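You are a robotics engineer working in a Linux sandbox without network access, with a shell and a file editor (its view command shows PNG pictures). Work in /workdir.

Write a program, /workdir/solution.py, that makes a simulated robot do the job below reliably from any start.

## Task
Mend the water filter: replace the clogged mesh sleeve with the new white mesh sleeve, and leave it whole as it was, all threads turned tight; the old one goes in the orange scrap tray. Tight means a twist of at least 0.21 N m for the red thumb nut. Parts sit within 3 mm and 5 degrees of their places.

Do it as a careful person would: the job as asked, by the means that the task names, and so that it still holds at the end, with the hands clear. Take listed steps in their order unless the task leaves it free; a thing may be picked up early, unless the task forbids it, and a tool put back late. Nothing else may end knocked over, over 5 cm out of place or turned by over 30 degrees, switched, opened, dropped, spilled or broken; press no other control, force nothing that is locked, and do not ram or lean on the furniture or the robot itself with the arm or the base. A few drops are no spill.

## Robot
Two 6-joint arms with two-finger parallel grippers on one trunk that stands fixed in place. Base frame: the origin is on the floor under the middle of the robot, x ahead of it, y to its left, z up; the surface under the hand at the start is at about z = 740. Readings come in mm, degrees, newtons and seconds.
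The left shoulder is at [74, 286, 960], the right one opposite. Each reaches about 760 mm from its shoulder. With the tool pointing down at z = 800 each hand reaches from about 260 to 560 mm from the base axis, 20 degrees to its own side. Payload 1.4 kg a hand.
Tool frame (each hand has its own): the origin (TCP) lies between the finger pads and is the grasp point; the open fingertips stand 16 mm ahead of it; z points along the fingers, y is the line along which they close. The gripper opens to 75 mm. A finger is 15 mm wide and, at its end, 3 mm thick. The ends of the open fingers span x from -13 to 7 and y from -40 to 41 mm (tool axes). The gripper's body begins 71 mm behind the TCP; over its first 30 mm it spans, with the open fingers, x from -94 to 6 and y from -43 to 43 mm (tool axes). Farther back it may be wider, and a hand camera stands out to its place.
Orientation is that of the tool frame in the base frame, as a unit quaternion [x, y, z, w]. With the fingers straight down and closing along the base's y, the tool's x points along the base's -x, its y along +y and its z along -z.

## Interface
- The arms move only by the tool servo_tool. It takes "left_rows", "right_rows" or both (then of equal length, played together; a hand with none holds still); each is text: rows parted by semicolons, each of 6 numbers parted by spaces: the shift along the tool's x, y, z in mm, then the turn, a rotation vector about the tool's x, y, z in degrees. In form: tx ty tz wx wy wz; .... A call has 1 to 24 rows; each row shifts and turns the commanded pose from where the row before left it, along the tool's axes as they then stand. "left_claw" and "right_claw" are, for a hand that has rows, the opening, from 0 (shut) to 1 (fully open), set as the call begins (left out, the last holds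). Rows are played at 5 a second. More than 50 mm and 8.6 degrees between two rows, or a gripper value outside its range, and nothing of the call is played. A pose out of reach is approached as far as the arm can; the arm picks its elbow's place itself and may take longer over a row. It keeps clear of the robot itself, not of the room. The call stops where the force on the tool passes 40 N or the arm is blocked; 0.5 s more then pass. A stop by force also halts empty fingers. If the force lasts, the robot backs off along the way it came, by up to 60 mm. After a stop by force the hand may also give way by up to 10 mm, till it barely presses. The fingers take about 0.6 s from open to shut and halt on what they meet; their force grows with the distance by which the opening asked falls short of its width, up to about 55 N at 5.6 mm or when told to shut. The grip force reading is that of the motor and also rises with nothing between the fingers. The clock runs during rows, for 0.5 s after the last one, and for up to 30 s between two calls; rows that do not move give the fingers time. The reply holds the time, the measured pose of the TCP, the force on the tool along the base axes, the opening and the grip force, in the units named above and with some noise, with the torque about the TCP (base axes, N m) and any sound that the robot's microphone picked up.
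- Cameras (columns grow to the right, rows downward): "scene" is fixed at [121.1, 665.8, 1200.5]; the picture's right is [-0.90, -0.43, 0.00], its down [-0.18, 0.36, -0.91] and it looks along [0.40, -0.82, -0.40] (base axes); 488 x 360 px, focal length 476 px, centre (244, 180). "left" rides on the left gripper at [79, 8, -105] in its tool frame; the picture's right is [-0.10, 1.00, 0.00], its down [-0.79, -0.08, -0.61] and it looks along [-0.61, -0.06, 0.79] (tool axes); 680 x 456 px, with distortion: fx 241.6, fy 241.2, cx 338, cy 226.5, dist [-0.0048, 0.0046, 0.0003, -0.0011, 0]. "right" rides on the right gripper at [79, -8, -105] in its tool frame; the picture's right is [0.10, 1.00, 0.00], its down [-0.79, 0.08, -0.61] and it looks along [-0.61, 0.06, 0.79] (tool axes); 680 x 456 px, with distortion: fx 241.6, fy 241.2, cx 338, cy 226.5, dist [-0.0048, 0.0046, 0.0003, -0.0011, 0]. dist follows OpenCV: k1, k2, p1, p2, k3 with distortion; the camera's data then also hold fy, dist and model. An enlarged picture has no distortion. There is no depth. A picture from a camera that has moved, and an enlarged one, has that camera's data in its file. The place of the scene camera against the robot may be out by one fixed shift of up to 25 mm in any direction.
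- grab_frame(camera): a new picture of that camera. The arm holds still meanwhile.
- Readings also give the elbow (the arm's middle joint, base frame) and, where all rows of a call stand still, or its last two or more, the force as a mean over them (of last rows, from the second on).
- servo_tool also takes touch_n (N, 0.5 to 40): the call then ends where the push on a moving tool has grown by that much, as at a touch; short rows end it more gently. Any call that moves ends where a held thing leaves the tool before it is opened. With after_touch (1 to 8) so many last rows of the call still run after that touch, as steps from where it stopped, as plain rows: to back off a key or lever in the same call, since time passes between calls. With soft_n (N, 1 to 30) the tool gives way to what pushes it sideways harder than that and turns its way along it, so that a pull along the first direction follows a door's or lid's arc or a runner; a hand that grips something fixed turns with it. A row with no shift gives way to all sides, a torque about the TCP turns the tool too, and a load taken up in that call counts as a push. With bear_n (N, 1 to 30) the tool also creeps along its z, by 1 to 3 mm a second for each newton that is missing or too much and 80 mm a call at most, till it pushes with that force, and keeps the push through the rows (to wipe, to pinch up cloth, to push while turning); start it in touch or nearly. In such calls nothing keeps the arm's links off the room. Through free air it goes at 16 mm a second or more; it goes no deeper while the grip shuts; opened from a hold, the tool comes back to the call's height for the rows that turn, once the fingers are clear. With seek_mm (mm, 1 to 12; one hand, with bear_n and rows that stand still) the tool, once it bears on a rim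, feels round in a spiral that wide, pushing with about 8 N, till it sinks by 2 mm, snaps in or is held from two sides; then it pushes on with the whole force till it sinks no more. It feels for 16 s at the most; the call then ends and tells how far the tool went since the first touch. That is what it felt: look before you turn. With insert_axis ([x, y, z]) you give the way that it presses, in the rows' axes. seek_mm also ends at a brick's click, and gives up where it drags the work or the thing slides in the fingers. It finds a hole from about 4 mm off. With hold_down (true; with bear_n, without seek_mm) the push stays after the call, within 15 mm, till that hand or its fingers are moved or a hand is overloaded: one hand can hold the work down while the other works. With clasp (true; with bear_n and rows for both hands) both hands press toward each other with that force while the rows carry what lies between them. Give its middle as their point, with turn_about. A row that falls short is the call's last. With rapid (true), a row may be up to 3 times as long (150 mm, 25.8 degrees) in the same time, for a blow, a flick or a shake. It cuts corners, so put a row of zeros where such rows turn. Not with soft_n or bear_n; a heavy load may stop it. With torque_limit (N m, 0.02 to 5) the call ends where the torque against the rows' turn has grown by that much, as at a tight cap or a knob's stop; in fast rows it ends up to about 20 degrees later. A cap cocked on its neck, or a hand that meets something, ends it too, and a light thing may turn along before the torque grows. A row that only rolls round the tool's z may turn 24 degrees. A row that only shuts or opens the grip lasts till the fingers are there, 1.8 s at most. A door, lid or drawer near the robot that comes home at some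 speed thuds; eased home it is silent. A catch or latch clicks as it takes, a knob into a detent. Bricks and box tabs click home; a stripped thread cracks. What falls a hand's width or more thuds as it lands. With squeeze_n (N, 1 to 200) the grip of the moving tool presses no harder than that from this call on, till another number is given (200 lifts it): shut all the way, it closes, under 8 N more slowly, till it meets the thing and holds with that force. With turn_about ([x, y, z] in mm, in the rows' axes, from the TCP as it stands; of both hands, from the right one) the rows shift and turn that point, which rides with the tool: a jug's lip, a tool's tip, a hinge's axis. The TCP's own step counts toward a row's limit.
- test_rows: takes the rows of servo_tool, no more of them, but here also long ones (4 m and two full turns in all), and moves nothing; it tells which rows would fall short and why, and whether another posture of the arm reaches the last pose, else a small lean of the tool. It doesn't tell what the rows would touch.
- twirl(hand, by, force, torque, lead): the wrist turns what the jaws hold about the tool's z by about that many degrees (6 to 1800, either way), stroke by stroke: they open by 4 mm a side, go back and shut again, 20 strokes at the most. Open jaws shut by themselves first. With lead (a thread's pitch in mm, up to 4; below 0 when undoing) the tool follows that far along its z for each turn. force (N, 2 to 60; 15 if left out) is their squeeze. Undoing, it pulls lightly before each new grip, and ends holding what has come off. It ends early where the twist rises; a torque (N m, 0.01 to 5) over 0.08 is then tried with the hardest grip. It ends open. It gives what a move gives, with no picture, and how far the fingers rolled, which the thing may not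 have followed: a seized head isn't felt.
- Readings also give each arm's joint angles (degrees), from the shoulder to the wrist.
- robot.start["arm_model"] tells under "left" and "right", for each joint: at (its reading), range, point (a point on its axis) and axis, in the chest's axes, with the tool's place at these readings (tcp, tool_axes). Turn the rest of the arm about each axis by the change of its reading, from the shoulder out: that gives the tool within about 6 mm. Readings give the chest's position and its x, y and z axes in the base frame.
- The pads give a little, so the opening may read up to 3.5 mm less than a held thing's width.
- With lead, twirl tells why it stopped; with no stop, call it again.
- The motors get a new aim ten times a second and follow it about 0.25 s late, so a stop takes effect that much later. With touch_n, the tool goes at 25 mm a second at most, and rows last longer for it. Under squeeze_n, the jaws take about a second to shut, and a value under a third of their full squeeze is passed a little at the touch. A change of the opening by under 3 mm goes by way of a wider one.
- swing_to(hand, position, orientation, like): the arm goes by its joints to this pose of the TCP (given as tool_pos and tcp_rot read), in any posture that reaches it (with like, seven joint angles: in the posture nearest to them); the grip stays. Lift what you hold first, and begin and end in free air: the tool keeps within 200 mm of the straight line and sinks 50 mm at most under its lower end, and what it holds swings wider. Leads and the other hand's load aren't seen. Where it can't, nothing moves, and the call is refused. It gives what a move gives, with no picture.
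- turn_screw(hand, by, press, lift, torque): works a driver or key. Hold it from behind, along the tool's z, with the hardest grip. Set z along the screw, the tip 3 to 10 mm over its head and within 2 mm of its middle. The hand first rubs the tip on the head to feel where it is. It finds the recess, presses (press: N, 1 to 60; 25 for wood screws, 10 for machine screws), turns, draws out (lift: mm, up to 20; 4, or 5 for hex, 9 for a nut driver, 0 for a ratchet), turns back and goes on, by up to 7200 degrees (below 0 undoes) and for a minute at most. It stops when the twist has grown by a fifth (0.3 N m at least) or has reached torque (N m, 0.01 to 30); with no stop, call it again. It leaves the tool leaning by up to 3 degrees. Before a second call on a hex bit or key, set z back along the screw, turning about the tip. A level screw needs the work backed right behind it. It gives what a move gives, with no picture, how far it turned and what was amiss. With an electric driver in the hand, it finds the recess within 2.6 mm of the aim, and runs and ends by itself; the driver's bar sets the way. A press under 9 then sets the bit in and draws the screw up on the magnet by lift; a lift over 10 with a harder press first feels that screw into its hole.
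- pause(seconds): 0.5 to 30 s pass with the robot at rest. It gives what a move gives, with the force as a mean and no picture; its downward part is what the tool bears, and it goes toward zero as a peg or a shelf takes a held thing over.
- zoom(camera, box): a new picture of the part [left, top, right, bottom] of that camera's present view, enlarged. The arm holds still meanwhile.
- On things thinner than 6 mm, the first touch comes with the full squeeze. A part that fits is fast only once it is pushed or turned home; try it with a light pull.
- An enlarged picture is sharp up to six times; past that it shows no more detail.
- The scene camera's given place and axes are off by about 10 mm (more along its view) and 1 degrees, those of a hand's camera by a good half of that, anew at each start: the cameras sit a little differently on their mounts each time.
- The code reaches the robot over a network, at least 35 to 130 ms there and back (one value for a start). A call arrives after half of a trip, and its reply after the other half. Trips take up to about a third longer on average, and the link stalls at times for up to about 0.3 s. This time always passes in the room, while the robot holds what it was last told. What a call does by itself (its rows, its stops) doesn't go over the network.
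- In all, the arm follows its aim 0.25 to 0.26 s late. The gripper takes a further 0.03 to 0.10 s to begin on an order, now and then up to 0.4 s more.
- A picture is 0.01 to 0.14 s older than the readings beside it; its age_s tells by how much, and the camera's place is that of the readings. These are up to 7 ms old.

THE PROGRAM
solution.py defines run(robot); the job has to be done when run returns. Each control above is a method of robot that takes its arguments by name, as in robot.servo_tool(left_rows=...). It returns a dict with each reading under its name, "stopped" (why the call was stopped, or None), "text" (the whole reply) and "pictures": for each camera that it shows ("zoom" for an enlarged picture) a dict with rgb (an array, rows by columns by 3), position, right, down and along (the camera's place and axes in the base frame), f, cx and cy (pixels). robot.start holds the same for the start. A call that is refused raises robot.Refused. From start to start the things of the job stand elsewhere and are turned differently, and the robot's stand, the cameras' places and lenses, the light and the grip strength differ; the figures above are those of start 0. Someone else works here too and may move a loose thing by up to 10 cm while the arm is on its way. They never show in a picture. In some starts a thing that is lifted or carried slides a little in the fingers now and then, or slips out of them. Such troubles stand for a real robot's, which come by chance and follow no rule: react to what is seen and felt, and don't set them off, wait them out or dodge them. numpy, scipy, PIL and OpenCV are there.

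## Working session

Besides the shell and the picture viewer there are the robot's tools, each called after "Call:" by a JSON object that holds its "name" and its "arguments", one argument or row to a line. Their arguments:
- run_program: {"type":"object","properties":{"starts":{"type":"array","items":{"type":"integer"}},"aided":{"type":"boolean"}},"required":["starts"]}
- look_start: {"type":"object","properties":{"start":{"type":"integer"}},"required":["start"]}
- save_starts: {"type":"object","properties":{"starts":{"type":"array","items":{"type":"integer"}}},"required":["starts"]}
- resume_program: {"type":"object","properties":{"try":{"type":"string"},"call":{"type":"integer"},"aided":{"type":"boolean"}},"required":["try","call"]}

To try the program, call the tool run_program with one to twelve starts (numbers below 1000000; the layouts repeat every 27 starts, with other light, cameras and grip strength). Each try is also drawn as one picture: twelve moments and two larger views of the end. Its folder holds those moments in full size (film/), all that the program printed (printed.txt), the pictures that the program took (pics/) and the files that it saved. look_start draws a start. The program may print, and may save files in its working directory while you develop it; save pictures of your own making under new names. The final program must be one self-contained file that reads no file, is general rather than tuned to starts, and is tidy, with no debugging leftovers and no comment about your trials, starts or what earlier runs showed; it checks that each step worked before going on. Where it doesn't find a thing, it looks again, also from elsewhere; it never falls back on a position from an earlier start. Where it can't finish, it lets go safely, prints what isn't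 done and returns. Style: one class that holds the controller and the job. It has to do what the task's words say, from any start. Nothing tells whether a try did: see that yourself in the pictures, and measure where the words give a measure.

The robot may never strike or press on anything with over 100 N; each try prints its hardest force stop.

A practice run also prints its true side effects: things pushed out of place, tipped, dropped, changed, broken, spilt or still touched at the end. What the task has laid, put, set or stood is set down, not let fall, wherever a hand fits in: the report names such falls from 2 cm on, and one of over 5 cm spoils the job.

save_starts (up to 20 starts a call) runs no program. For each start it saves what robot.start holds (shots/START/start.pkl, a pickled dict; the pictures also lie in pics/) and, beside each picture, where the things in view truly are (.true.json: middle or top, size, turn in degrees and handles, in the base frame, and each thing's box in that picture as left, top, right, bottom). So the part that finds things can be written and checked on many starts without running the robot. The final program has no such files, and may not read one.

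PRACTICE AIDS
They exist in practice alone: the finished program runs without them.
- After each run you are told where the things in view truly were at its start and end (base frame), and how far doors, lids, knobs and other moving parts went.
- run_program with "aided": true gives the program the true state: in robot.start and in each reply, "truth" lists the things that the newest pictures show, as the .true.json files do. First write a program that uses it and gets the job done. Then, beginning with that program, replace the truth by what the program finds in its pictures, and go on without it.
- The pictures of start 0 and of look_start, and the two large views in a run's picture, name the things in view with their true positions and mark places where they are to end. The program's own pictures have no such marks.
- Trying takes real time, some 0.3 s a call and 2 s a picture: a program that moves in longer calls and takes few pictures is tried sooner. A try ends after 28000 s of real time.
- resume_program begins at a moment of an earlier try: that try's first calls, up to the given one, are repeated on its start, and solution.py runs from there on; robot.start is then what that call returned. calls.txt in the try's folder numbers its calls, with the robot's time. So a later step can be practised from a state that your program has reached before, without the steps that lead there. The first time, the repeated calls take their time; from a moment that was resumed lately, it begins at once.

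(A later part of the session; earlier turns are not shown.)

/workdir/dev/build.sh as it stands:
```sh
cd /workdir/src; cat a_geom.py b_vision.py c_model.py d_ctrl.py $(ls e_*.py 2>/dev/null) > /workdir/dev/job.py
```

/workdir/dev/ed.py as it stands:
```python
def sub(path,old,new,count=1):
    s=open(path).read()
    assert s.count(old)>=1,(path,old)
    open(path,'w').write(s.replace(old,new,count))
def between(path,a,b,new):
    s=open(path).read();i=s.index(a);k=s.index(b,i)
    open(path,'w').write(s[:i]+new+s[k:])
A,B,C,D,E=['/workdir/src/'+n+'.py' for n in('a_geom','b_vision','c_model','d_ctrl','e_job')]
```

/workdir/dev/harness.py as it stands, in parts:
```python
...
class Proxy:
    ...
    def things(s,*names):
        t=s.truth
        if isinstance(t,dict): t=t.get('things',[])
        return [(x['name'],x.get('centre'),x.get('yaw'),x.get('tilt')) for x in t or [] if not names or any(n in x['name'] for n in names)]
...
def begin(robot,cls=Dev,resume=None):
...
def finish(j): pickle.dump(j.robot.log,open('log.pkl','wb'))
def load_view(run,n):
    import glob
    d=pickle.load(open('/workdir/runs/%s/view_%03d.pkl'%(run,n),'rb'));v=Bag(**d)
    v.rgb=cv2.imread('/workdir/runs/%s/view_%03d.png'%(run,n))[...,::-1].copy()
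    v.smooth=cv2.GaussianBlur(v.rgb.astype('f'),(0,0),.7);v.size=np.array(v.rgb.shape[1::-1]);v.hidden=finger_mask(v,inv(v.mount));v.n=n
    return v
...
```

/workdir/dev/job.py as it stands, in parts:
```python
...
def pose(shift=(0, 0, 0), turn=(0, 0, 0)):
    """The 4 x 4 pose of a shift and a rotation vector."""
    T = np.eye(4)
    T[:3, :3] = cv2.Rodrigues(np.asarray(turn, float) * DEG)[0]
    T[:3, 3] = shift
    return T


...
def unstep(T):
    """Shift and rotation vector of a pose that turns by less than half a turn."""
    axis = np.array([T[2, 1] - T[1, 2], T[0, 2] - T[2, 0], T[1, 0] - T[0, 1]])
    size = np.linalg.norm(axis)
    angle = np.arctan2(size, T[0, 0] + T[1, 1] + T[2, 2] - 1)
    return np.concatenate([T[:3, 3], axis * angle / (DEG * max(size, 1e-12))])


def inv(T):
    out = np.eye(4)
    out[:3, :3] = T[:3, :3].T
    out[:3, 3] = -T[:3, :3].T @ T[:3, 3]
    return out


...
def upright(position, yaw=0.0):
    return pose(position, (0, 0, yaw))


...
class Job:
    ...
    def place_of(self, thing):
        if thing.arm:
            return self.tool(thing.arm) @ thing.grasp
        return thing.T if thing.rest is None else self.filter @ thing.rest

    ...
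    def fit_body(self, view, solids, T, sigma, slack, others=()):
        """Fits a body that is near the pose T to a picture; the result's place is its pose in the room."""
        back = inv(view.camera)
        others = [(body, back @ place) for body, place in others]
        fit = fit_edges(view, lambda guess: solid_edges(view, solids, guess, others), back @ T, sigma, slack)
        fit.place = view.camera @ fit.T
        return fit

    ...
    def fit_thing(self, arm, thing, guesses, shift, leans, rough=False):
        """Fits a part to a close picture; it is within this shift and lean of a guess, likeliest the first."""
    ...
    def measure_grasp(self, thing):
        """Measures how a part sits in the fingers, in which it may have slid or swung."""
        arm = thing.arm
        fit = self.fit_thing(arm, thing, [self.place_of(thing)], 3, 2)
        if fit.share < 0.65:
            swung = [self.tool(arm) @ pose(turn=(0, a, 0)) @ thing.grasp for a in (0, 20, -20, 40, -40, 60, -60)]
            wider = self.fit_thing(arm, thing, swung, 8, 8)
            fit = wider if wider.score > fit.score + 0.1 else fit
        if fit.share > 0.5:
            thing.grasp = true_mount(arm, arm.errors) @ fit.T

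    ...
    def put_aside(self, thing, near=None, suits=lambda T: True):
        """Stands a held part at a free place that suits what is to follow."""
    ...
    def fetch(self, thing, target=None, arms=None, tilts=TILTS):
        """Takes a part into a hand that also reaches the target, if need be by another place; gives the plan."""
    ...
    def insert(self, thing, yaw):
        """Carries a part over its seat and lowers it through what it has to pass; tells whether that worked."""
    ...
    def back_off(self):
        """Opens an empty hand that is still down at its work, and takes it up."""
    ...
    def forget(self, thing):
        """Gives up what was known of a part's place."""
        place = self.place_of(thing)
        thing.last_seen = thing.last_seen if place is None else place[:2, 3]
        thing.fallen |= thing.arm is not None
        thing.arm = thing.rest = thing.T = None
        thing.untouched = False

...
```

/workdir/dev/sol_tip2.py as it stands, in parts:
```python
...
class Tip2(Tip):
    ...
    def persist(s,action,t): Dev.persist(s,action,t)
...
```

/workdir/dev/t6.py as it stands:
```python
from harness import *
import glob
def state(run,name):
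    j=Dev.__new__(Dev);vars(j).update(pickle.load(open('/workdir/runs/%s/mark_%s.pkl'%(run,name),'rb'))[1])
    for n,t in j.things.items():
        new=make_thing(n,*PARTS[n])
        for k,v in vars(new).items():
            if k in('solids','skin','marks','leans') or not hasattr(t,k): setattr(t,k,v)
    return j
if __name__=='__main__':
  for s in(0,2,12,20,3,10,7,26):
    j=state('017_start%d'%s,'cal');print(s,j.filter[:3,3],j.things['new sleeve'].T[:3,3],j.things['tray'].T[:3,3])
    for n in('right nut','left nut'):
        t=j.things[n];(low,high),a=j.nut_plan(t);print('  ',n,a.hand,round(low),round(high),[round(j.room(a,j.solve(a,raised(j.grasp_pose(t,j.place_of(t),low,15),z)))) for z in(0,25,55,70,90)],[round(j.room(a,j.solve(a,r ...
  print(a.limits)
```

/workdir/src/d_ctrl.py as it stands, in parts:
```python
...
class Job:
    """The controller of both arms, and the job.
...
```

```bash
cd /workdir; export OMP_NUM_THREADS=1; cp -r src src_v11
PYTHONPATH=dev python3 - <<'EOF'
from ed import *
sub(E,'''            wider = self.fit_thing(arm, thing, swung, 8, 8)
''','''            turned = [self.place_of(thing) @ pose(turn=(0, 0, a)) for a in (4, -4, 8, -8, 13, -13) if not thing.round]
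            wider = self.fit_thing(arm, thing, swung + turned, 8, [8] * len(swung) + [2] * len(turned))
''')
sub(E,"in which it may have slid or swung.","in which it may have slid, swung or turned.")
EOF
bash dev/build.sh; awk 'length>120' src/*.py
cat > dev/t46.py <<'EOF'
from t6 import *
run='040_start6014'
j=state(run,'s7');t=j.things['cover']
for n,at,yaw in((350,(496.6,51.8,847.3),-1.6),(353,(496.7,51.6,833.8),-1.1),(359,(496.6,52.3,828),-1.5)):
    v=load_view(run,n);j.filter=v.filter
    j.look=lambda *a,**k:v
    j.fit_body=lambda *a,**k:Job.fit_body(j,*a,**k)
    P=upright(at,yaw)
    f=Job.fit_thing(j,None,t,[P],3,2);print(n,f.share,f.score)
    t0=time.time()
    g=Job.fit_thing(j,None,t,[P]+[P@pose(turn=(0,0,a)) for a in (4,-4,8,-8,13,-13)],8,[8]+[2]*6);print('  ',g.share,g.score,unstep(inv(P)@g.place),time.time()-t0)
EOF
cd dev; python3 t46.py; cat dry.py | head -60
```

```text
350 0.9919028340080972 1.9450708780852322
   0.9919028340080972 1.9505805199585105 [ 0.    0.05  0.04  0.28  0.54 -0.04] 1.7145740985870361
353 0.4112903225806452 0.8206309819213045
   0.9959514170040485 1.9821773123208528 [ 0.04 -0.04 -0.2   0.41  0.14 -5.22] 1.6237156391143799
359 0.43548387096774194 0.858560794044665
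   0.9838056680161943 1.961583445793972 [ 0.22 -0.02 -0.39  0.46 -0.27 -5.04] 1.7644400596618652
# planning dry run: kinematic robot, perfect sight
import sys,traceback
from t6 import *
class Fake:
    n=0;last={'time':0};Refused=KeyError
class Dry(Job):
    def persist(s,a,t): s.k0=getattr(s,'k0',-1)+1;s.stage='s%d'%s.k0;Job.persist(s,a,t)
    def send(s,arm,orders,opening=None,**o):
        for q in orders:
            assert q is not None
            s.minroom=min(s.minroom,min((q-arm.limits[:,0]).min(),(arm.limits[:,1]-q).min()))
        arm.order=orders[-1];arm.q=arm.want.copy();s.calls+=1
        if opening is not None: arm.opening=opening if opening>0 else 29.3
        for t in s.things.values():
            if t.arm is arm: arm.opening=t.width
        arm.moment=np.array([0,0,0.])
        if 'torque_limit' in o:
            s.k=getattr(s,'k',0)+1
            return s.k%3!=0
        return True
    def holds(s,a,t): return True
    def tighten(s,plan,h):
        Job.tighten(s,plan,h);s.notes.append('N%s%d:%d'%(plan.arm.hand[0],plan.tilt,plan.high-plan.low));return 24,True
    def lower(s,arm,way,beyond=7.):
        s.lift(arm,-way-(beyond if beyond==10 else 0),4);return 0
    def route(s,arm,goal,op):
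        t0=time.time();e=Job.route(s,arm,goal,op);s.rt=max(getattr(s,'rt',0),time.time()-t0);return e
    def anchor(s,a): pass
    def sight_filter(s,*a): pass
    def measure_grasp(s,t): pass
    def locate(s,arm,t,g,slack=6):
        if t.name in s.moves and t.T is not None and s.stage in('s5','s6','s7','s8','s9'):
            s.moves.remove(t.name);s.new=s.moved_place(t);s.gone=True
        return not getattr(s,'gone',0)
    def moved_place(s,t):
        for _ in range(200):
            a=s.rng.uniform(0,7);T=pose(s.rng.uniform(50,100)*np.array([np.cos(a),np.sin(a),0]))@t.T
            if s.ok(t,T): return T
        return t.T
    def ok(s,t,T,gap=15):
        return 185<T[0,3]<590 and abs(T[1,3])<380 and distance_to(s.bodies([t.name]),apply(T,skin_of(t.solids)))>gap
    def survey(s,arm): return None
    def drags_sleeve(s,t): return False
    def review(s,arm): return False
    def spot(s,arm,t,v):
        if t.name!='tray': t.T=s.new;s.gone=False
        return True
    def spot_seated(s,*a): return False
    def sits(s,arm,t): t.rest=t.seat.copy();return True
    def get_bearings(s,a): pass
    def pick(s,t,plan):
        s.notes.append('%s:%s%d'%(t.name[:5],plan.arm.hand[0],plan.tilt));Job.pick(s,t,plan)
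RUNS=['020_start%d'%s for s in(19,1,5,14,15,16,17,18,22,23,24,25)]+['017_start%d'%s for s in(0,2,12,20,3,10,7,26)]+['018_start%d'%s for s in(4,6,8,9,11,13)]
def one(seed):
    rng=np.random.default_rng(seed);st=RUNS[seed%len(RUNS)]
    j=Dry.__new__(Dry);vars(j).update(vars(state(st,'cal')));j.rng=rng;j.robot=Fake
    old=j.things;j.things={n:make_thing(n,*p) for n,p in PARTS.items()}
    for n in('tray','new sleeve'): j.things[n].T=old[n].T
    j.minroom=99;j.calls=0;j.notes=[];j.stage=''
    for a in j.arms.values(): a.q=a.want.copy();a.barred=[]
```

```bash
cd /workdir/dev; export OMP_NUM_THREADS=1; time python3 dry.py 0 2; cd ..; cp dev/sol_tip2.py solution.py
```

```text
0 020_start19 F[385.  15.] yaw 0 S[ 272. -123.] ok rt 0.7 room -0.3 calls 212 new s:r-10 Nl15:220 Nr15:225
1 020_start1 F[446.  44.] yaw -2 S[ 431. -123.] ok rt 0.6 room 2.8 calls 214 new s:l25 new s:r25 Nl15:220 Nr15:225
real	0m31.340s
user	0m31.188s
sys	0m0.071s
```

Call:
{"name": "run_program", "arguments": {
  "starts": [6024,6025,6026,6027,6028,6029],
  "aided": true
}}

```text
start 6024: the program ran to its end; ended at 1234 s after 765 calls; force stops 0; side effects: filter nut on the floor; picture: runs/041_start6024/film.png
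truly, at the start (base frame, mm): 
truly, at the end (base frame, mm): 
#83 set down right nut [240.  45. 749.] lean 0 head 0 bottom 0 tilt 15
#138 set down left nut [240. 135. 749.] lean 0 head -0 bottom 0 tilt 14
#159 set down cover [ 300. -135.  766.] lean 0 head 0 bottom 1 tilt 15
#181 set down strainer [225. 210. 762.] lean 0 head 0 bottom 0 tilt 15
#203 set down old sleeve [361. 296. 780.] lean 0 head 0 bottom 5 tilt 14
#222 DROP in new sleeve [374.  64. 894.] lean 1 head -41 bottom 119
The new sleeve is not where it should be; looking for it.
#232   seated new sleeve [-0.9  1.1 -0.   0.1  0.6 -0. ]
#232 pick new sleeve left tilt 15 yaw -37
#341 DROP in left nut [370. 134. 884.] lean 1 head -14 bottom 136
  #342 heard: thud
The left nut is not where it should be; looking for it.
#375   seen left nut [214. 112. 757.] lean 92 head 8 bottom 2 [([232.0, 118.0, 755.0], 90), ([253.0, 46.0, 749.0], 0)]
#375 pick left nut left tilt -18 yaw 8
#380   seen left nut [211. 113. 758.] lean 92 head 8 bottom 3 []
#384   seen left nut [211. 113. 757.] lean 92 head 8 bottom 2 []
#393 set down left nut [240. 182. 752.] lean 36 head -90 bottom 0 tilt 37
#400   seen left nut [237. 189. 749.] lean 0 head -0 bottom 0 []
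#400 pick left nut left tilt 15 yaw -77
#406   seen left nut [238. 189. 749.] lean 0 head -0 bottom 0 []
#410   seen left nut [238. 188. 749.] lean 0 head -0 bottom 0 []
#488 DROP in right nut [376.  -7. 892.] lean 0 head 46 bottom 143
  #489 heard: thud, thud
The right nut is not where it should be; looking for it.
Stopped: the right nut was not found.
Not done: tighten the right nut.
#764 too long

start 6025: the program ran to its end; ended at 937 s after 514 calls; force stops 0; side effects: none; picture: runs/041_start6025/film.png
truly, at the start (base frame, mm): 
truly, at the end (base frame, mm): 
#87 set down right nut [ 330. -150.  749.] lean 0 head -0 bottom 0 tilt 15
#143 set down left nut [345.  60. 749.] lean 0 head -0 bottom 0 tilt 14
#167 set down cover [285. -15. 766.] lean 0 head -0 bottom 1 tilt 15
#191 set down strainer [ 255. -120.  762.] lean 0 head 0 bottom 0 tilt 16
#214 set down old sleeve [384. 176. 780.] lean 0 head 0 bottom 5 tilt 14
#266 DROP in strainer [444.  -9. 898.] lean 0 head 80 bottom 136
The strainer is not where it should be; looking for it.
#276   seated strainer [-1.4  0.9 -0.3  0.8  1.7 -0. ]
#276 pick strainer left tilt 15 yaw -39
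#325 DROP in cover [445. -12. 911.] lean 1 head -28 bottom 145
The cover is not where it should be; looking for it.
#336   seated cover [ 1.1 -1.6 -0.  -0.3  0.   0. ]
#336 pick cover left tilt 15 yaw 0
#471 wiggle right nut 15.6 7.4
The filter is mended.

start 6026: the program ran to its end; ended at 1332 s after 763 calls; force stops 0; side effects: filter nut on the floor; picture: runs/041_start6026/film.png
truly, at the start (base frame, mm): 
truly, at the end (base frame, mm): 
#92 set down right nut [ 315. -180.  749.] lean 0 head 0 bottom 0 tilt 14
#142 set down left nut [360. 105. 749.] lean 0 head -0 bottom 0 tilt 15
#165 set down cover [285. -45. 766.] lean 0 head 180 bottom 1 tilt 16
#190 DROP strainer [312. -89. 818.] lean 50 head -39 bottom 52
The strainer is not where it should be; looking for it.
#203   seen strainer [355. -76. 761.] lean 80 head -51 bottom 0 []
#218 set down old sleeve [512. 131. 780.] lean 0 head 0 bottom 5 tilt 25
#251 pick strainer right tilt 28 yaw 129
#258   seen strainer [353. -75. 760.] lean 80 head -51 bottom -0 []
#262   seen strainer [352. -73. 760.] lean 81 head -52 bottom -1 []
#273 set down strainer [270. 105. 762.] lean 0 head 180 bottom 0 tilt -53
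#436 DROP in right nut [ 427. -167.  891.] lean 1 head 11 bottom 143
  #437 heard: thud, thud
The right nut is not where it should be; looking for it.
#761 too long

start 6027: the program ran to its end; ended at 502 s after 264 calls; force stops 0; side effects: none; picture: runs/041_start6027/film.png
truly, at the start (base frame, mm): 
truly, at the end (base frame, mm): 
#88 set down right nut [ 255. -105.  749.] lean 0 head 0 bottom 0 tilt 15
#141 set down left nut [255.  30. 749.] lean 0 head -0 bottom 0 tilt 15
#165 set down cover [ 390. -240.  766.] lean 0 head 0 bottom 1 tilt 15
#188 set down strainer [270. -30. 762.] lean 0 head 0 bottom 0 tilt 16
#205 DROP out old sleeve [387. -36. 846.] lean 0 head 84 bottom 70
The old sleeve is not where it should be; looking for it.
#217   seated old sleeve [ 1.5 -0.8 -0.7 -0.2 -0.9  0. ]
#217 pick old sleeve left tilt 15 yaw -46
#231 set down old sleeve [383. 203. 780.] lean 0 head 0 bottom 5 tilt 15
#253 DROP in new sleeve [378. -53. 892.] lean 0 head 2 bottom 116
The new sleeve is not where it should be; looking for it.
#263   seen new sleeve [373. -56. 831.] lean 0 head 0 bottom 55 []
Stopped: matmul: Input operand 1 does not have enough dimensions (has 0, gufunc core with signature (n?,k),(k,m?)->(n?,m?) requires 1).
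Not done: put in the new sleeve, put in the strainer, put in the cover, tighten the left nut, tighten the right nut.

start 6028: the program ran to its end; ended at 442 s after 231 calls; force stops 0; side effects: none; picture: runs/041_start6028/film.png
truly, at the start (base frame, mm): 
truly, at the end (base frame, mm): 
#83 set down right nut [ 270. -135.  749.] lean 0 head 0 bottom 0 tilt 15
#135 DROP out left nut [369. -41. 857.] lean 1 head 139 bottom 108
The left nut is not where it should be; looking for it.
#168   seen left nut [360. -45. 761.] lean 179 head 170 bottom 12 []
#177 DROP out cover [ 398. -108.  883.] lean 0 head 22 bottom 117
The cover is not where it should be; looking for it.
#188   seated cover [-0.1 -0.1  0.4  0.2  0.  -0.1]
#188 pick cover right tilt 15 yaw 4
#202 set down cover [ 300. -240.  766.] lean 0 head 0 bottom 1 tilt 15
#220 DROP out strainer [ 394. -118.  866.] lean 0 head 32 bottom 104
The strainer is not where it should be; looking for it.
#230   seen strainer [ 397. -101.  841.] lean 60 head 76 bottom 77 []
Stopped: matmul: Input operand 1 does not have enough dimensions (has 0, gufunc core with signature (n?,k),(k,m?)->(n?,m?) requires 1).
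Not done: take off the strainer, scrap the old sleeve, put in the new sleeve, put in the strainer, put in the cover, tighten the left nut, tighten the right nut.

start 6029: the program ran to its end; ended at 634 s after 392 calls; force stops 0; side effects: filter nut on the floor; picture: runs/041_start6029/film.png
truly, at the start (base frame, mm): 
truly, at the end (base frame, mm): 
#79 DROP out right nut [429. -96. 858.] lean 1 head 17 bottom 109
  #81 heard: thud
The right nut is not where it should be; looking for it.
Stopped: the right nut was not found.
Not done: take off the right nut, take off the left nut, take off the cover, take off the strainer, scrap the old sleeve, put in the new sleeve, put in the strainer, put in the cover, tighten the left nut, tighten the right nut.
```

```bash
cd /workdir; cat src/a_geom.py; sed -n 1,140p src/d_ctrl.py; cat runs/041_start6027/marks.txt | tail -5; tail -5 runs/041_start6028/marks.txt; ls runs/041_start6027/*.pkl | grep mark
```

```text
"""Mends the water filter: takes it apart, scraps the clogged sleeve and puts it together with the new one.

Things are found by fitting the edges of simple solids to the hand cameras' pictures. The same fits
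calibrate each arm, and line up a held part with its seat. Lengths are in mm and angles in degrees.
"""

from contextlib import suppress
from itertools import chain, product
from types import SimpleNamespace as Bag

import cv2
import numpy as np
from scipy.spatial.transform import Rotation

HANDS = {"left": 1, "right": -1}
TABLE = 740.0
DEG = np.pi / 180


# ---------------------------------------------------------------- poses

def pose(shift=(0, 0, 0), turn=(0, 0, 0)):
    """The 4 x 4 pose of a shift and a rotation vector."""
    T = np.eye(4)
    T[:3, :3] = cv2.Rodrigues(np.asarray(turn, float) * DEG)[0]
    T[:3, 3] = shift
    return T


def step(x):
    return pose(x[:3], x[3:])


def unstep(T):
    """Shift and rotation vector of a pose that turns by less than half a turn."""
    axis = np.array([T[2, 1] - T[1, 2], T[0, 2] - T[2, 0], T[1, 0] - T[0, 1]])
    size = np.linalg.norm(axis)
    angle = np.arctan2(size, T[0, 0] + T[1, 1] + T[2, 2] - 1)
    return np.concatenate([T[:3, 3], axis * angle / (DEG * max(size, 1e-12))])


def inv(T):
    out = np.eye(4)
    out[:3, :3] = T[:3, :3].T
    out[:3, 3] = -T[:3, :3].T @ T[:3, 3]
    return out


def apply(T, points):
    return np.asarray(points, float) @ T[:3, :3].T + T[:3, 3]


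def frame(axes, origin):
    """The pose with these (nearly orthogonal) axes."""
    u, _, vt = np.linalg.svd(np.transpose(axes))
    T = pose(origin)
    T[:3, :3] = u @ vt
    return T


def from_quaternion(position, quaternion):
    return pose(position, Rotation.from_quat(quaternion).as_rotvec() / DEG)


def quaternion_of(T):
    return [float(value) for value in Rotation.from_matrix(T[:3, :3]).as_quat()]


def upright(position, yaw=0.0):
    return pose(position, (0, 0, yaw))


def yaw_of(T):
    return np.arctan2(T[1, 0], T[0, 0]) / DEG


def lean_of(T):
    return np.arccos(np.clip(T[2, 2], -1, 1)) / DEG


def wrap(angle, period=360):
    return (angle + period / 2) % period - period / 2


def hand_pose(position, yaw, tilt=0.0):
    """The tool from above, its camera facing along yaw, the fingers leaning that way by tilt."""
    return upright(position, yaw) @ pose(turn=(0, 180 - tilt, 0))


def tilt_of(tool):
    return -np.arcsin(tool[2, 0]) / DEG


def raised(T, height):
    return pose((0, 0, height)) @ T


# ---------------------------------------------------------------- kinematics

def forward(arm, q, jacobian=False):
    """The tool's pose at these joint angles, by the robot's own model."""
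    T, axes, points = np.eye(4), [], []
    for point, axis, angle in zip(arm.points, arm.axes, q - arm.home):
        if jacobian:
            axes.append(T[:3, :3] @ axis)
            points.append(apply(T, point))
        joint = pose(point, axis * angle)
        joint[:3, 3] -= joint[:3, :3] @ point
        T = T @ joint
    T = T @ arm.tool
    if not jacobian:
        return T
    return T, np.vstack([np.cross(axes, T[:3, 3] - points).T * DEG, np.transpose(axes)])


def inverse(arm, goal, q):
    """The joint angles near q that give this pose, or None."""
    q = np.array(q, float)
    for _ in range(25):
        T, J = forward(arm, q, True)
        miss = np.concatenate([goal[:3, 3] - T[:3, 3], unstep(goal @ inv(T))[3:]])
        if np.abs(miss).max() < 1e-3:
            return q
        change = np.linalg.solve(J, miss)
        q += change / max(1, np.abs(change).max() / 25)
        q[2] = max(q[2], 18)
    return None


# ---------------------------------------------------------------- helpers of the controller

def eased(rows):
    """Shares of a way, for about so many rows at full pace, with a gentle end."""
    count = int(1.5 * rows) + 1
    return np.sin(np.arange(1, count + 1) / count * np.pi / 2)


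def moved(solids, shift):
    """The same solids, shifted."""
    out = [Bag(**vars(solid)) for solid in solids]
    for solid in out:
        if solid.round:
            solid.at, solid.low, solid.high = solid.at + shift[:2], solid.low + shift[2], solid.high + shift[2]
        else:
            solid.low, solid.high = solid.low + shift, solid.high + shift
    return out


def outlined(solids):
    """The same solids, with the rough outline of each chamfered foot; it tells which way a fallen part lies."""
    return [Bag(**{**vars(s), "edges": s.edges or "bs"}) for s in solids]


def skin_of(solids):
    """Points on the rims of the tubes and all over the blocks."""
    points = []
    for s in solids:
        if s.round:
            points += [ring_points(s.at, s.radius, z, 1e3)[:, :3] for z in (s.low, s.high)]
        else:
            points.append(list(product(*(np.linspace(a, b, 2 + int((b - a) / 15)) for a, b in zip(s.low, s.high)))))
    return np.vstack(points)


def bottom_of(thing, T):
    return apply(T, thing.skin)[:, 2].min()


def floor_under(thing, T):
    """The height at which a part in this pose rests: that of the table, unless it is caught on the filter."""
    return TABLE if bottom_of(thing, T) < TABLE + 25 else bottom_of(thing, T)


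def grounded(thing, T, floor=TABLE):
    """The same pose of a part, raised or lowered until it rests on this floor."""
    return raised(T, floor - bottom_of(thing, T))


def tumbles(thing, T):
    """The poses in which a part may have come to lie at the place of this one."""
    floor, middle = floor_under(thing, T), np.array([0, 0, thing.top / 2])
    return [grounded(thing, upright(apply(T, middle), yaw) @ pose(turn=(0, lean, 0)) @ pose(-middle), floor)
            for lean in (thing.leans if floor == TABLE else COCKED)
            for yaw in np.linspace(0, 360, int(1 + 17 * np.sin(lean * DEG)), False)]


def alike(thing, T):
    """The poses in which a part looks as in this one: a sleeve is the same either way up."""
    return [T, T @ pose((0, 0, thing.top), (180, 0, 0))] if "sleeve" in thing.name else [T]


def grasp_point(thing, T):
    """Where a part at this pose is held: at its grip, but so high that the fingertips clear the table."""
    return np.maximum(apply(T, (0, 0, thing.grip)), [-np.inf, -np.inf, bottom_of(thing, T) + 11])


def grasp_pose(thing, T, yaw, tilt):
    return hand_pose(grasp_point(thing, T), yaw, tilt) @ pose((0, 0, -thing.depth))


def distance_to(bodies, points):
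    """How near any of the points comes to any of the bodies (solids, pose); below 0 if inside."""
    nearest = np.inf
    for solids, T in bodies:
        local = apply(inv(T), points)
        for s in solids:
            if s.round:
                gaps = np.column_stack([np.linalg.norm(local[:, :2] - s.at, axis=1) - s.radius,
                                        np.maximum(s.low - local[:, 2], local[:, 2] - s.high)])
            else:
                gaps = np.maximum(s.low - local, local - s.high)
            nearest = min(nearest, (np.linalg.norm(np.maximum(gaps, 0), axis=1) + np.minimum(gaps.max(1), 0)).min())
    return nearest


def hand_points(opening):
    """Points on the outside of the fingers, the gripper and its camera, in the tool's frame."""
    points = [[x, side * (opening / 2 + y), z] for z, back, thick in FINGER_SLICES for side in (1, -1)
              for x in np.linspace(back, 7, 4) for y in (0, thick)]
    points += [[x, y, z] for x in (-94, -60, -25, 8) for y in (-50, -17, 17, 50) for z in (-66, -105)]
    points += [[x, y, z] for x in (35, 66, 110) for y in (-24, 0, 24) for z in (-95, -140)]
    return np.array(points, float)


def bare_table(view):
    """Which cells of the work area show smooth, bare steel."""
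    tint, seen = top_view(view, TABLE, *AREA)
    tint = cv2.GaussianBlur(tint, (0, 0), 1.5)
    rough = np.linalg.norm(np.dstack([cv2.Sobel(tint, -1, 1, 0), cv2.Sobel(tint, -1, 0, 1)]), axis=2) / 8
    smooth = seen & (rough < 0.02)
    middle = np.s_[60:380, 170:-170]
    if smooth[middle].sum() < 2000:
        return np.zeros_like(smooth)
    off = tint - np.median(tint[middle][smooth[middle]], 0)
    return smooth & (off[..., 0] > -0.6) & (np.abs(off[..., 1:]).max(2) < 0.14)


def hide(view, points):
    """Counts the part of a picture that these points span as hidden."""
    pixels = np.clip(project(view, apply(inv(view.camera), points)), -1e4, 1e4)
    hull = cv2.convexHull(np.round(pixels).astype(np.int32))
    cv2.polylines(cv2.fillPoly(view.hidden, [hull], 255), [hull], True, 255, 9)


def tray_place(view):
    """Where a picture shows the orange tray, or None."""
    levels = []
    for height in (4, 30):
        tint, seen = top_view(view, TABLE + height, *AREA)
        red, yellow = tint[..., 1], tint[..., 2]
        levels.append(np.where((red > 0.33) & (yellow > 0.45) & (red < 0.95 * yellow), 1.0, -1.0) * seen)
    level = cv2.resize(np.min(levels, 0), None, fx=0.5, fy=0.5, interpolation=cv2.INTER_AREA).astype(np.float32)
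    cells = np.dstack([*np.mgrid[-100:101:2, -100:101:2], np.zeros((101, 101))])
    best = (0.3, None)
    for yaw in range(-90, 90, 6):
        inside = (np.abs(apply(upright((0, 0, 0), -yaw), cells)[..., :2]) < TRAY["solids"][0].high[:2]).all(2)
        score = cv2.filter2D(level, -1, (inside / inside.sum()).astype(np.float32), borderType=cv2.BORDER_CONSTANT)
        if score.max() > best[0]:
            middle = np.argwhere(score > score.max() - 0.01).mean(0)
            best = (score.max(), upright((*(2 * middle + AREA[0]), TABLE), yaw))
    return best[1]


def make_thing(name, kind, seat):
    """A part is in the hand of arm (at grasp), on the filter (at rest) or on the table (at T)."""
    fitted = name not in ("new sleeve", "tray")
    return Bag(name=name, **kind, round=all(s.round for s in kind["solids"]), seat=pose(seat), untouched=fitted,
MARK lost207 207 t 419.9
#217 pick old sleeve left 2.08 15 [-46. -17.] [391. -38. 756.]
MARK s5 237 t 457.4
#237 pick new sleeve right 1.77 15 [69. 39.] [ 261. -211.  740.]
MARK lost255 255 t 487.7
MARK lost179 179 t 371.1
#188 pick cover right 2.25 15 [ 4. 64.] [ 396. -107.  795.]
MARK s3 208 t 409.5
#208 pick strainer right 2.18 15 [30.] [ 399. -106.  798.]
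MARK lost222 222 t 428.0
runs/041_start6027/mark_cal.pkl
runs/041_start6027/mark_lost207.pkl
runs/041_start6027/mark_lost255.pkl
runs/041_start6027/mark_s0.pkl
runs/041_start6027/mark_s1.pkl
runs/041_start6027/mark_s2.pkl
runs/041_start6027/mark_s3.pkl
runs/041_start6027/mark_s4.pkl
runs/041_start6027/mark_s5.pkl
```

```bash
cd /workdir; sed -i 's/if ok: s.say(.  seated./if ok and t.rest is not None: s.say("  seated"/' dev/sol_tip2.py; grep -n seated dev/sol_tip2.py; cat dev/sol_tip.py; sed -n 253,257p runs/041_start6027/calls.txt | cut -c1-150; sed -n 220,224p runs/041_start6028/calls.txt | cut -c1-150
cat > dev/sol_res.py <<'EOF'
import sys,traceback,os; sys.path.insert(0,'/workdir/dev')
from sol_tip2 import *
def run(robot):
    first=robot.start['time']>460
    j=begin(robot,Tip2,('041_start6027','lost255') if first else ('041_start6028','lost222'))
    j.over={};j.todo={};T=j.things
    try:
        if first:
            j.forget(T['new sleeve']);j.back_off();j.persist(j.fit_in,T['new sleeve'])
        else:
            j.forget(T['strainer']);j.back_off();j.persist(j.take_off,T['strainer'])
            def up(t): j.fetch(t);j.put_aside(t);return True
            j.persist(up,T['strainer']);print('strainer ok')
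            j.persist(up,T['left nut'])
        print('OK')
    except Exception: traceback.print_exc(file=sys.stdout)
    finally: finish(j)
EOF
cp dev/sol_res.py solution.py
```

```text
14:    def spot_seated(s,arm,t):
15:        ok=Tip.spot_seated(s,arm,t)
16:        if ok and t.rest is not None: s.say("  seated",t.name,unstep(inv(t.seat)@t.rest).round(1))
import sys,traceback,os; sys.path.insert(0,'/workdir/dev')
from harness import *
class Enough(BaseException): pass
class Tip(Dev):
    """Practice only: lets parts go in the air, to exercise the recovery."""
    def say(s,*a): print('#%d'%s.robot.n,*a)
    def pose_text(s,t,T): return '%s lean %.0f head %.0f bottom %.0f'%(apply(T,(0,0,t.top/2)).round(),lean_of(T),np.arctan2(T[1,2],T[0,2])/DEG,bottom_of(t,T)-TABLE)
    def set_down(s,t,T):
        if s.todo.get(t.name):
            h,tilt=s.todo[t.name].pop(0);arm=t.arm
            goal=raised(T,h)@inv(t.grasp)
            for a in (tilt,tilt*.8,-tilt*.8,tilt*.6,0):
                g=goal@pose(turn=(0,a,0))
                if s.room(arm,s.solve(arm,g,arm.want))>1: break
            s.glide(arm,g,20)
            s.say('DROP',t.name,s.pose_text(t,s.place_of(t)))
            s.robot.servo_tool(**{arm.hand+'_rows':'0 0 0 0 0 0;0 0 0 0 0 0;0 0 0 0 0 0',arm.hand+'_claw':min((t.width+12)/75,1)})
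            s.grip(arm,0)
        s.say('set down',t.name,s.pose_text(t,T),'tilt %.0f'%tilt_of(T@inv(t.grasp)))
        Dev.set_down(s,t,T)
    def locate(s,arm,t,g,slack=6):
        ok=Dev.locate(s,arm,t,g,slack)
        if t.fallen and ok: s.say('  seen',t.name,s.pose_text(t,t.T),[(x[1],x[3]) for x in s.robot.things(t.name.split()[-1])][:2] if t.name!='cover' else s.robot.things('cover','cap','lid'))
        return ok
    def pick(s,t,plan):
        if t.fallen: s.say('pick',t.name,plan.arm.hand,'tilt %.0f yaw %.0f'%(plan.tilt,plan.yaws[0]))
        Dev.pick(s,t,plan)
    def again(s,t):
        s.fetch(t);s.put_aside(t,np.array([310,s.rng.uniform(-150,100)]));return lean_of(t.T)<TIPPED
    def exercise(s,t):
        if t.name in s.todo:
            while s.todo[t.name] or t.T is None or lean_of(t.T)>TIPPED: Dev.persist(s,s.again,t)
            s.say('UPRIGHT',t.name);del s.todo[t.name]
        if not s.todo: raise Enough
    def note(s,*a):
        if s.robot.n>430 and not getattr(s,'ending',0): s.say('too long');raise Enough
        return Dev.note(s,*a)
    def persist(s,action,t):
        s.exercise(s.things['new sleeve'])
        Dev.persist(s,action,t)
        s.exercise(t)
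def run(robot):
    j=begin(robot,Tip);n=int(os.getcwd().split('start')[-1]);j.rng=np.random.default_rng(n)
    j.todo=[{'new sleeve':[(25,48),(45,40)],'right nut':[(60,45)]},{'right nut':[(70,50),(110,30),(50,55)]},{'left nut':[(80,50)],'cover':[(35,50)]},{'strainer':[(50,50),(80,45)]}][n%4]
    try: j.mend()
    except Enough: j.ending=1;j.mark('done');j.withdraw()
    except Exception: traceback.print_exc(file=sys.stdout)
    finally: finish(j)
253 484.7 s servo_tool
254 486.1 s servo_tool
255 487.7 s servo_tool
256 488.5 s swing_to
257 491.1 s servo_tool
220 425.0 s servo_tool
221 426.4 s servo_tool
222 428.0 s servo_tool
223 428.8 s swing_to
224 431.0 s servo_tool
```

Call:
{"name": "resume_program", "arguments": {
  "try": "041_start6028",
  "call": 222,
  "aided": true
}}

```text
start 6028: the program ran to its end; ended at 663 s after 131 calls; force stops 0; side effects: none; picture: runs/042_start6028/film.png
truly, at the start (base frame, mm): 
truly, at the end (base frame, mm): 
#230   seen strainer [ 397. -101.  841.] lean 60 head 76 bottom 77 []
#230 pick strainer left tilt 28 yaw 256
#235   seen strainer [ 399. -102.  839.] lean 60 head 74 bottom 74 [([392.0, -84.0, 840.0], 59)]
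#238   seen strainer [ 400. -102.  839.] lean 60 head 74 bottom 75 [([392.0, -84.0, 840.0], 59)]
#252 set down strainer [255. -45. 762.] lean 0 head -0 bottom 0 tilt -33
The strainer is not where it should be; looking for it.
#289 set down strainer [255. -45. 762.] lean 0 head 0 bottom 0 tilt 15
strainer ok
#296 pick left nut right tilt 37 yaw 350
#302   seen left nut [361. -44. 761.] lean 180 head -115 bottom 13 []
#306   seen left nut [361. -44. 761.] lean 180 head 95 bottom 12 []
#319 set down left nut [ 345. -358.  756.] lean 107 head 89 bottom 0 tilt -37
#327   seen left nut [ 350. -385.  747.] lean 0 head -0 bottom -2 []
#327 pick left nut right tilt 15 yaw -31
#333   seen left nut [ 352. -385.  747.] lean 0 head -0 bottom -1 []
#337   seen left nut [ 352. -385.  747.] lean 0 head -0 bottom -1 []
#347 set down left nut [ 270. -345.  749.] lean 0 head 180 bottom 0 tilt 14
OK
```

```bash
cd /workdir; awk '$1>=243 && $1<=275' runs/042_start6028/fits.txt | sort -k1,1n -k3,3nr | awk '{c[$1]++; if(c[$1]<=2) print}' | cut -c1-150; cat runs/042_start6028/marks.txt; cat dev/zm4.py
```

```text
243 strainer* 0.79 lean 61.7 d [2.  9.4 6.4] at [ 393.9 -121.2  844.4] yaw 85.4
243 strainer* 0.77 lean 61.1 d [-0.6  0.1  0.8] at [ 394.2 -120.4  844.4] yaw 85.2
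248 strainer* 0.58 lean 0.4 d [-0.1  0.   4.5] at [253.5 -45.6 866.1] yaw -132.6
248 strainer* 0.50 lean 0.4 d [0.1 0.1 1.3] at [253.5 -45.5 867.4] yaw -132.6
249 strainer* 0.74 lean 1.4 d [ 0.4 -0.4 12.1] at [254.1 -46.  866.2] yaw -132.6
249 strainer* 0.73 lean 13.8 d [5.6 5.4 9.4] at [246.8 -52.1 868.4] yaw -132.1
251 cover 0.12 lean 0.0 d [5.1 4.9 1.3] at [ 340.1 -149.1  742. ] yaw 80.0
251 cover 0.09 lean 0.0 d [ 2.9 -3.8  1.5] at [ 334.  -152.8  755.8] yaw 73.1
252 cover 0.12 lean 0.1 d [ 5.5 -3.8  4.5] at [ 292.8 -197.9  758.4] yaw 17.3
252 cover 0.10 lean 0.1 d [  3.8 -12.4  -2.8] at [ 294.5 -220.4  724.7] yaw 20.5
258 strainer 0.56 lean 0.0 d [-2.2 -0.3  7.6] at [250.9 -42.9 739. ] yaw -131.8
258 strainer 0.51 lean 0.0 d [-1.9 -0.2  1.4] at [251.3 -43.  741.9] yaw -131.8
259 strainer 0.61 lean 0.0 d [0.1 0.2 6.1] at [251.2 -42.7 740.1] yaw -131.8
259 strainer 0.54 lean 0.0 d [-0.  -0.   1.6] at [251.2 -43.1 741.6] yaw -131.8
260 strainer 0.57 lean 0.0 d [ -2.2   0.4 -19.6] at [251.2 -43.1 741.9] yaw -131.8
260 strainer 0.56 lean 0.0 d [-2.  -0.2  1.1] at [251.1 -43.  741.6] yaw -131.8
261 strainer 0.62 lean 0.0 d [0.  0.2 5.8] at [251.  -42.7 739.8] yaw -131.8
261 strainer 0.52 lean 0.0 d [0.  0.  1.7] at [251.2 -43.  741.7] yaw -131.8
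267 filter 0.72 lean 1.2 d [ 1.   2.  -0.4] at [ 397.  -105.   739.8] yaw 4.7
268 strainer 0.28 lean 1.3 d [-4.4  0.5 -4.2] at [ 391.3 -104.8  793.6] yaw 4.7
268 strainer 0.25 lean 1.5 d [-4.8 -0.2 -4.2] at [ 395.7 -107.   787.9] yaw 4.7
269 strainer 0.70 lean 0.0 d [ 1.9 -0.2 -1.8] at [248.9 -43.2 738.2] yaw 0.0
269 strainer 0.67 lean 0.0 d [  4.9  -0.4 -15.5] at [248.7 -43.2 739.2] yaw 0.0
270 strainer 0.67 lean 0.0 d [-0.2  0.  -1. ] at [248.8 -43.2 739. ] yaw 0.0
270 strainer 0.65 lean 0.0 d [-1.  -0.1  2.2] at [249.3 -43.4 736.4] yaw -0.0
275 strainer 0.72 lean 0.4 d [ 0.6 -0.   0.6] at [249.4 -43.3 739.5] yaw -0.0
275 strainer 0.67 lean 0.5 d [ 0.8  4.3 -6.6] at [249.3 -43.7 740. ] yaw -0.0
MARK lost222 222 t 428.0
MARK s4 223 t 428.8
#230 pick strainer left 1.58 27.75 [256.] [ 392. -120.  830.]
#249 review 3 calls []
MARK lost261 261 t 494.4
MARK s5 270 t 502.2
#270 pick strainer right 1.90 15 [84.] [249. -43. 739.]
MARK s6 296 t 539.8
#296 pick left nut right -5.34 37.0 [350.] [360. -45. 770.]
#315 review 4 calls []
#327 pick left nut right 2.14 15 [-31.] [ 350. -385.  738.]
#345 review 2 calls []
from t6 import *
import sys
ims=[]
for a in sys.argv[2:]:
    s,n=a.split(':');run=glob.glob('/workdir/runs/0[34][0-9]_start%s'%s)[-1].split('/')[-1];n=int(n)
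    while not os.path.exists('/workdir/runs/%s/view_%03d.pkl'%(run,n)): n+=1
    im=load_view(run,n).rgb.copy();cv2.putText(im,'%s %d'%(s,n),(5,25),0,.8,(255,255,0),2);ims.append(im)
tile(ims,cols=int(sys.argv[1]),scale=2.8/int(sys.argv[1]))
```

```bash
cd /workdir; bash dev/build.sh && cp dev/job.py solution.py && cp solution.py dev/cand_043.py; rm -rf src_v11; cp -r src src_v11; python3 -m pyflakes solution.py 2>&1 | head; grep -n "open(\|pickle\|truth\|imwrite\|import " solution.py; wc -l solution.py
```

```text
python3.13: No module named pyflakes
7:from contextlib import suppress
8:from itertools import chain, product
9:from types import SimpleNamespace as Bag
11:import cv2
12:import numpy as np
13:from scipy.spatial.transform import Rotation
1815 solution.py
```

Call:
{"name": "run_program", "arguments": {
  "starts": [7000,7001,7002,7003,7004,7005,7006,7007,7008,7009,7010,7011]
}}

```text
start 7000: the program ran to its end; ended at 891 s after 457 calls; force stops 0; side effects: none; picture: runs/043_start7000/film.png
truly, at the start (base frame, mm): 
truly, at the end (base frame, mm): 
The filter is mended.

start 7001: the program ran to its end; ended at 887 s after 484 calls; force stops 0; side effects: none; picture: runs/043_start7001/film.png
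truly, at the start (base frame, mm): 
truly, at the end (base frame, mm): 
The right nut is not where it should be; looking for it.
The filter is mended.

start 7002: the program ran to its end; ended at 892 s after 467 calls; force stops 0; side effects: none; picture: runs/043_start7002/film.png
truly, at the start (base frame, mm): 
truly, at the end (base frame, mm): 
The filter is mended.

start 7003: the program ran to its end; ended at 940 s after 500 calls; force stops 0; side effects: none; picture: runs/043_start7003/film.png
truly, at the start (base frame, mm): 
truly, at the end (base frame, mm): 
The left nut is not where it should be; looking for it.
The cover is not where it should be; looking for it.
The filter is mended.

start 7004: the program ran to its end; ended at 931 s after 483 calls; force stops 0; side effects: none; picture: runs/043_start7004/film.png
truly, at the start (base frame, mm): 
truly, at the end (base frame, mm): 
The cover is not where it should be; looking for it.
The filter is mended.

start 7005: the program ran to its end; ended at 921 s after 541 calls; force stops 0; side effects: none; picture: runs/043_start7005/film.png
truly, at the start (base frame, mm): 
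truly, at the end (base frame, mm): 
The new sleeve is not where it should be; looking for it.
The filter is mended.

start 7006: the program ran to its end; ended at 862 s after 449 calls; force stops 0; side effects: none; picture: runs/043_start7006/film.png
truly, at the start (base frame, mm): 
truly, at the end (base frame, mm): 
The filter is mended.

start 7007: the program ran to its end; ended at 939 s after 482 calls; force stops 0; side effects: none; picture: runs/043_start7007/film.png
truly, at the start (base frame, mm): white mesh sleeve middle [304.0, -227.0, 776.0], turned -123.0 degrees; filter cover middle [390.0, 10.0, 822.0], turned -90.0 degrees; red thumb nut middle [390.0, 80.0, 813.0], turned -90.0 degrees; red thumb nut middle [390.0, -60.0, 813.0], turned -90.0 degrees; scrap tray top [317.0, 213.0, 744.0], turned -84.0 degrees; filter body middle [390.0, 10.0, 781.0], turned -90.0 degrees; orange scrap tray middle [317.0, 213.0, 755.0], turned -84.0 degrees; filter leaflet middle [644.0, -39.0, 873.0], turned -96.0 degrees; hold-down bar middle [380.0, 395.0, 748.0], turned 2.0 degrees
truly, at the end (base frame, mm): 
The new sleeve is not where it should be; looking for it.
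The filter is mended.

start 7008: the program ran to its end; ended at 1043 s after 590 calls; force stops 0; side effects: none; picture: runs/043_start7008/film.png
truly, at the start (base frame, mm): 
truly, at the end (base frame, mm): 
The strainer is not where it should be; looking for it.
The filter is mended.

start 7009: the program ran to its end; ended at 880 s after 461 calls; force stops 0; side effects: none; picture: runs/043_start7009/film.png
truly, at the start (base frame, mm): 
truly, at the end (base frame, mm): 
The filter is mended.

start 7010: the program ran to its end; ended at 989 s after 538 calls; force stops 0; side effects: none; picture: runs/043_start7010/film.png
truly, at the start (base frame, mm): 
truly, at the end (base frame, mm): 
The filter is mended.

start 7011: the program ran to its end; ended at 867 s after 452 calls; force stops 0; side effects: none; picture: runs/043_start7011/film.png
truly, at the start (base frame, mm): 
truly, at the end (base frame, mm): 
The filter is mended.
```

```bash
cd /workdir; export OMP_NUM_THREADS=1; cat dev/endm.py; python3 dev/endm.py 043; cat dev/zm2.py dev/zm3.py; ls runs/043_start7008 runs/043_start7008/film; ls runs/043_start7008/pics | tail -8
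```

```text
import sys,glob,cv2,numpy as np
run=sys.argv[1];fs=sorted(glob.glob('/workdir/runs/%s_*/film.png'%run))
for part in range(0,len(fs),6):
    ims=[]
    for f in fs[part:part+6]:
        im=cv2.imread(f)[600:].copy();cv2.putText(im,f.split('/')[-2],(5,25),0,.8,(0,255,255),2);ims.append(im)
    while len(ims)%2: ims.append(np.zeros_like(ims[0]))
    M=np.vstack([np.hstack(ims[i:i+2]) for i in range(0,len(ims),2)])
    s=min(1,2000/M.shape[1]);cv2.imwrite('/workdir/dev/end%d.png'%(part//6),cv2.resize(M,None,fx=s,fy=s,interpolation=cv2.INTER_AREA));print(M.shape)
(1200, 2560, 3)
(1200, 2560, 3)
import sys,glob,cv2,json,numpy as np
# pictures round the wide (search) views taken after the opening survey
for run in sys.argv[1:]:
    d='/workdir/runs/'+run
    calls=[int(l.split()[0]) for l in open(d+'/calls.txt') if 'zoom' in l]
    pics=sorted(glob.glob(d+'/pics/*_zoom.png'),key=lambda f:int(f.split('/')[-1].split('_')[0]))
    fs=[json.load(open(p[:-4]+'.json'))['f'] for p in pics]
    print(run,[c for c,f in zip(calls,fs) if f<270 and c>70])
import sys,glob,cv2,json,numpy as np
rows=[]
for spec in sys.argv[1:]:
    run,c0=spec.split(':');d='/workdir/runs/'+run
    calls=[int(l.split()[0]) for l in open(d+'/calls.txt') if 'zoom' in l]
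    pics=sorted(glob.glob(d+'/pics/*_zoom.png'),key=lambda f:int(f.split('/')[-1].split('_')[0]))
    k=calls.index(int(c0));ims=[]
    for c,f in list(zip(calls,pics))[k-3:k+3]:
        im=cv2.resize(cv2.imread(f),(340,228));cv2.putText(im,'%s %d'%(run[-3:],c),(5,22),0,.7,(0,255,255),2);ims.append(im)
    rows.append(np.hstack(ims))
cv2.imwrite('/workdir/dev/m.png',np.vstack(rows))
runs/043_start7008:
calls.txt
film
film.png
pics
printed.txt
solution.py

runs/043_start7008/film:
00_0s.png
01_39s.png
02_74s.png
03_120s.png
04_180s.png
05_260s.png
06_326s.png
07_452s.png
08_624s.png
09_776s.png
10_909s.png
11_1043s.png
597_zoom.json
597_zoom.png
598_zoom.json
598_zoom.png
640_zoom.json
640_zoom.png
641_zoom.json
641_zoom.png
```

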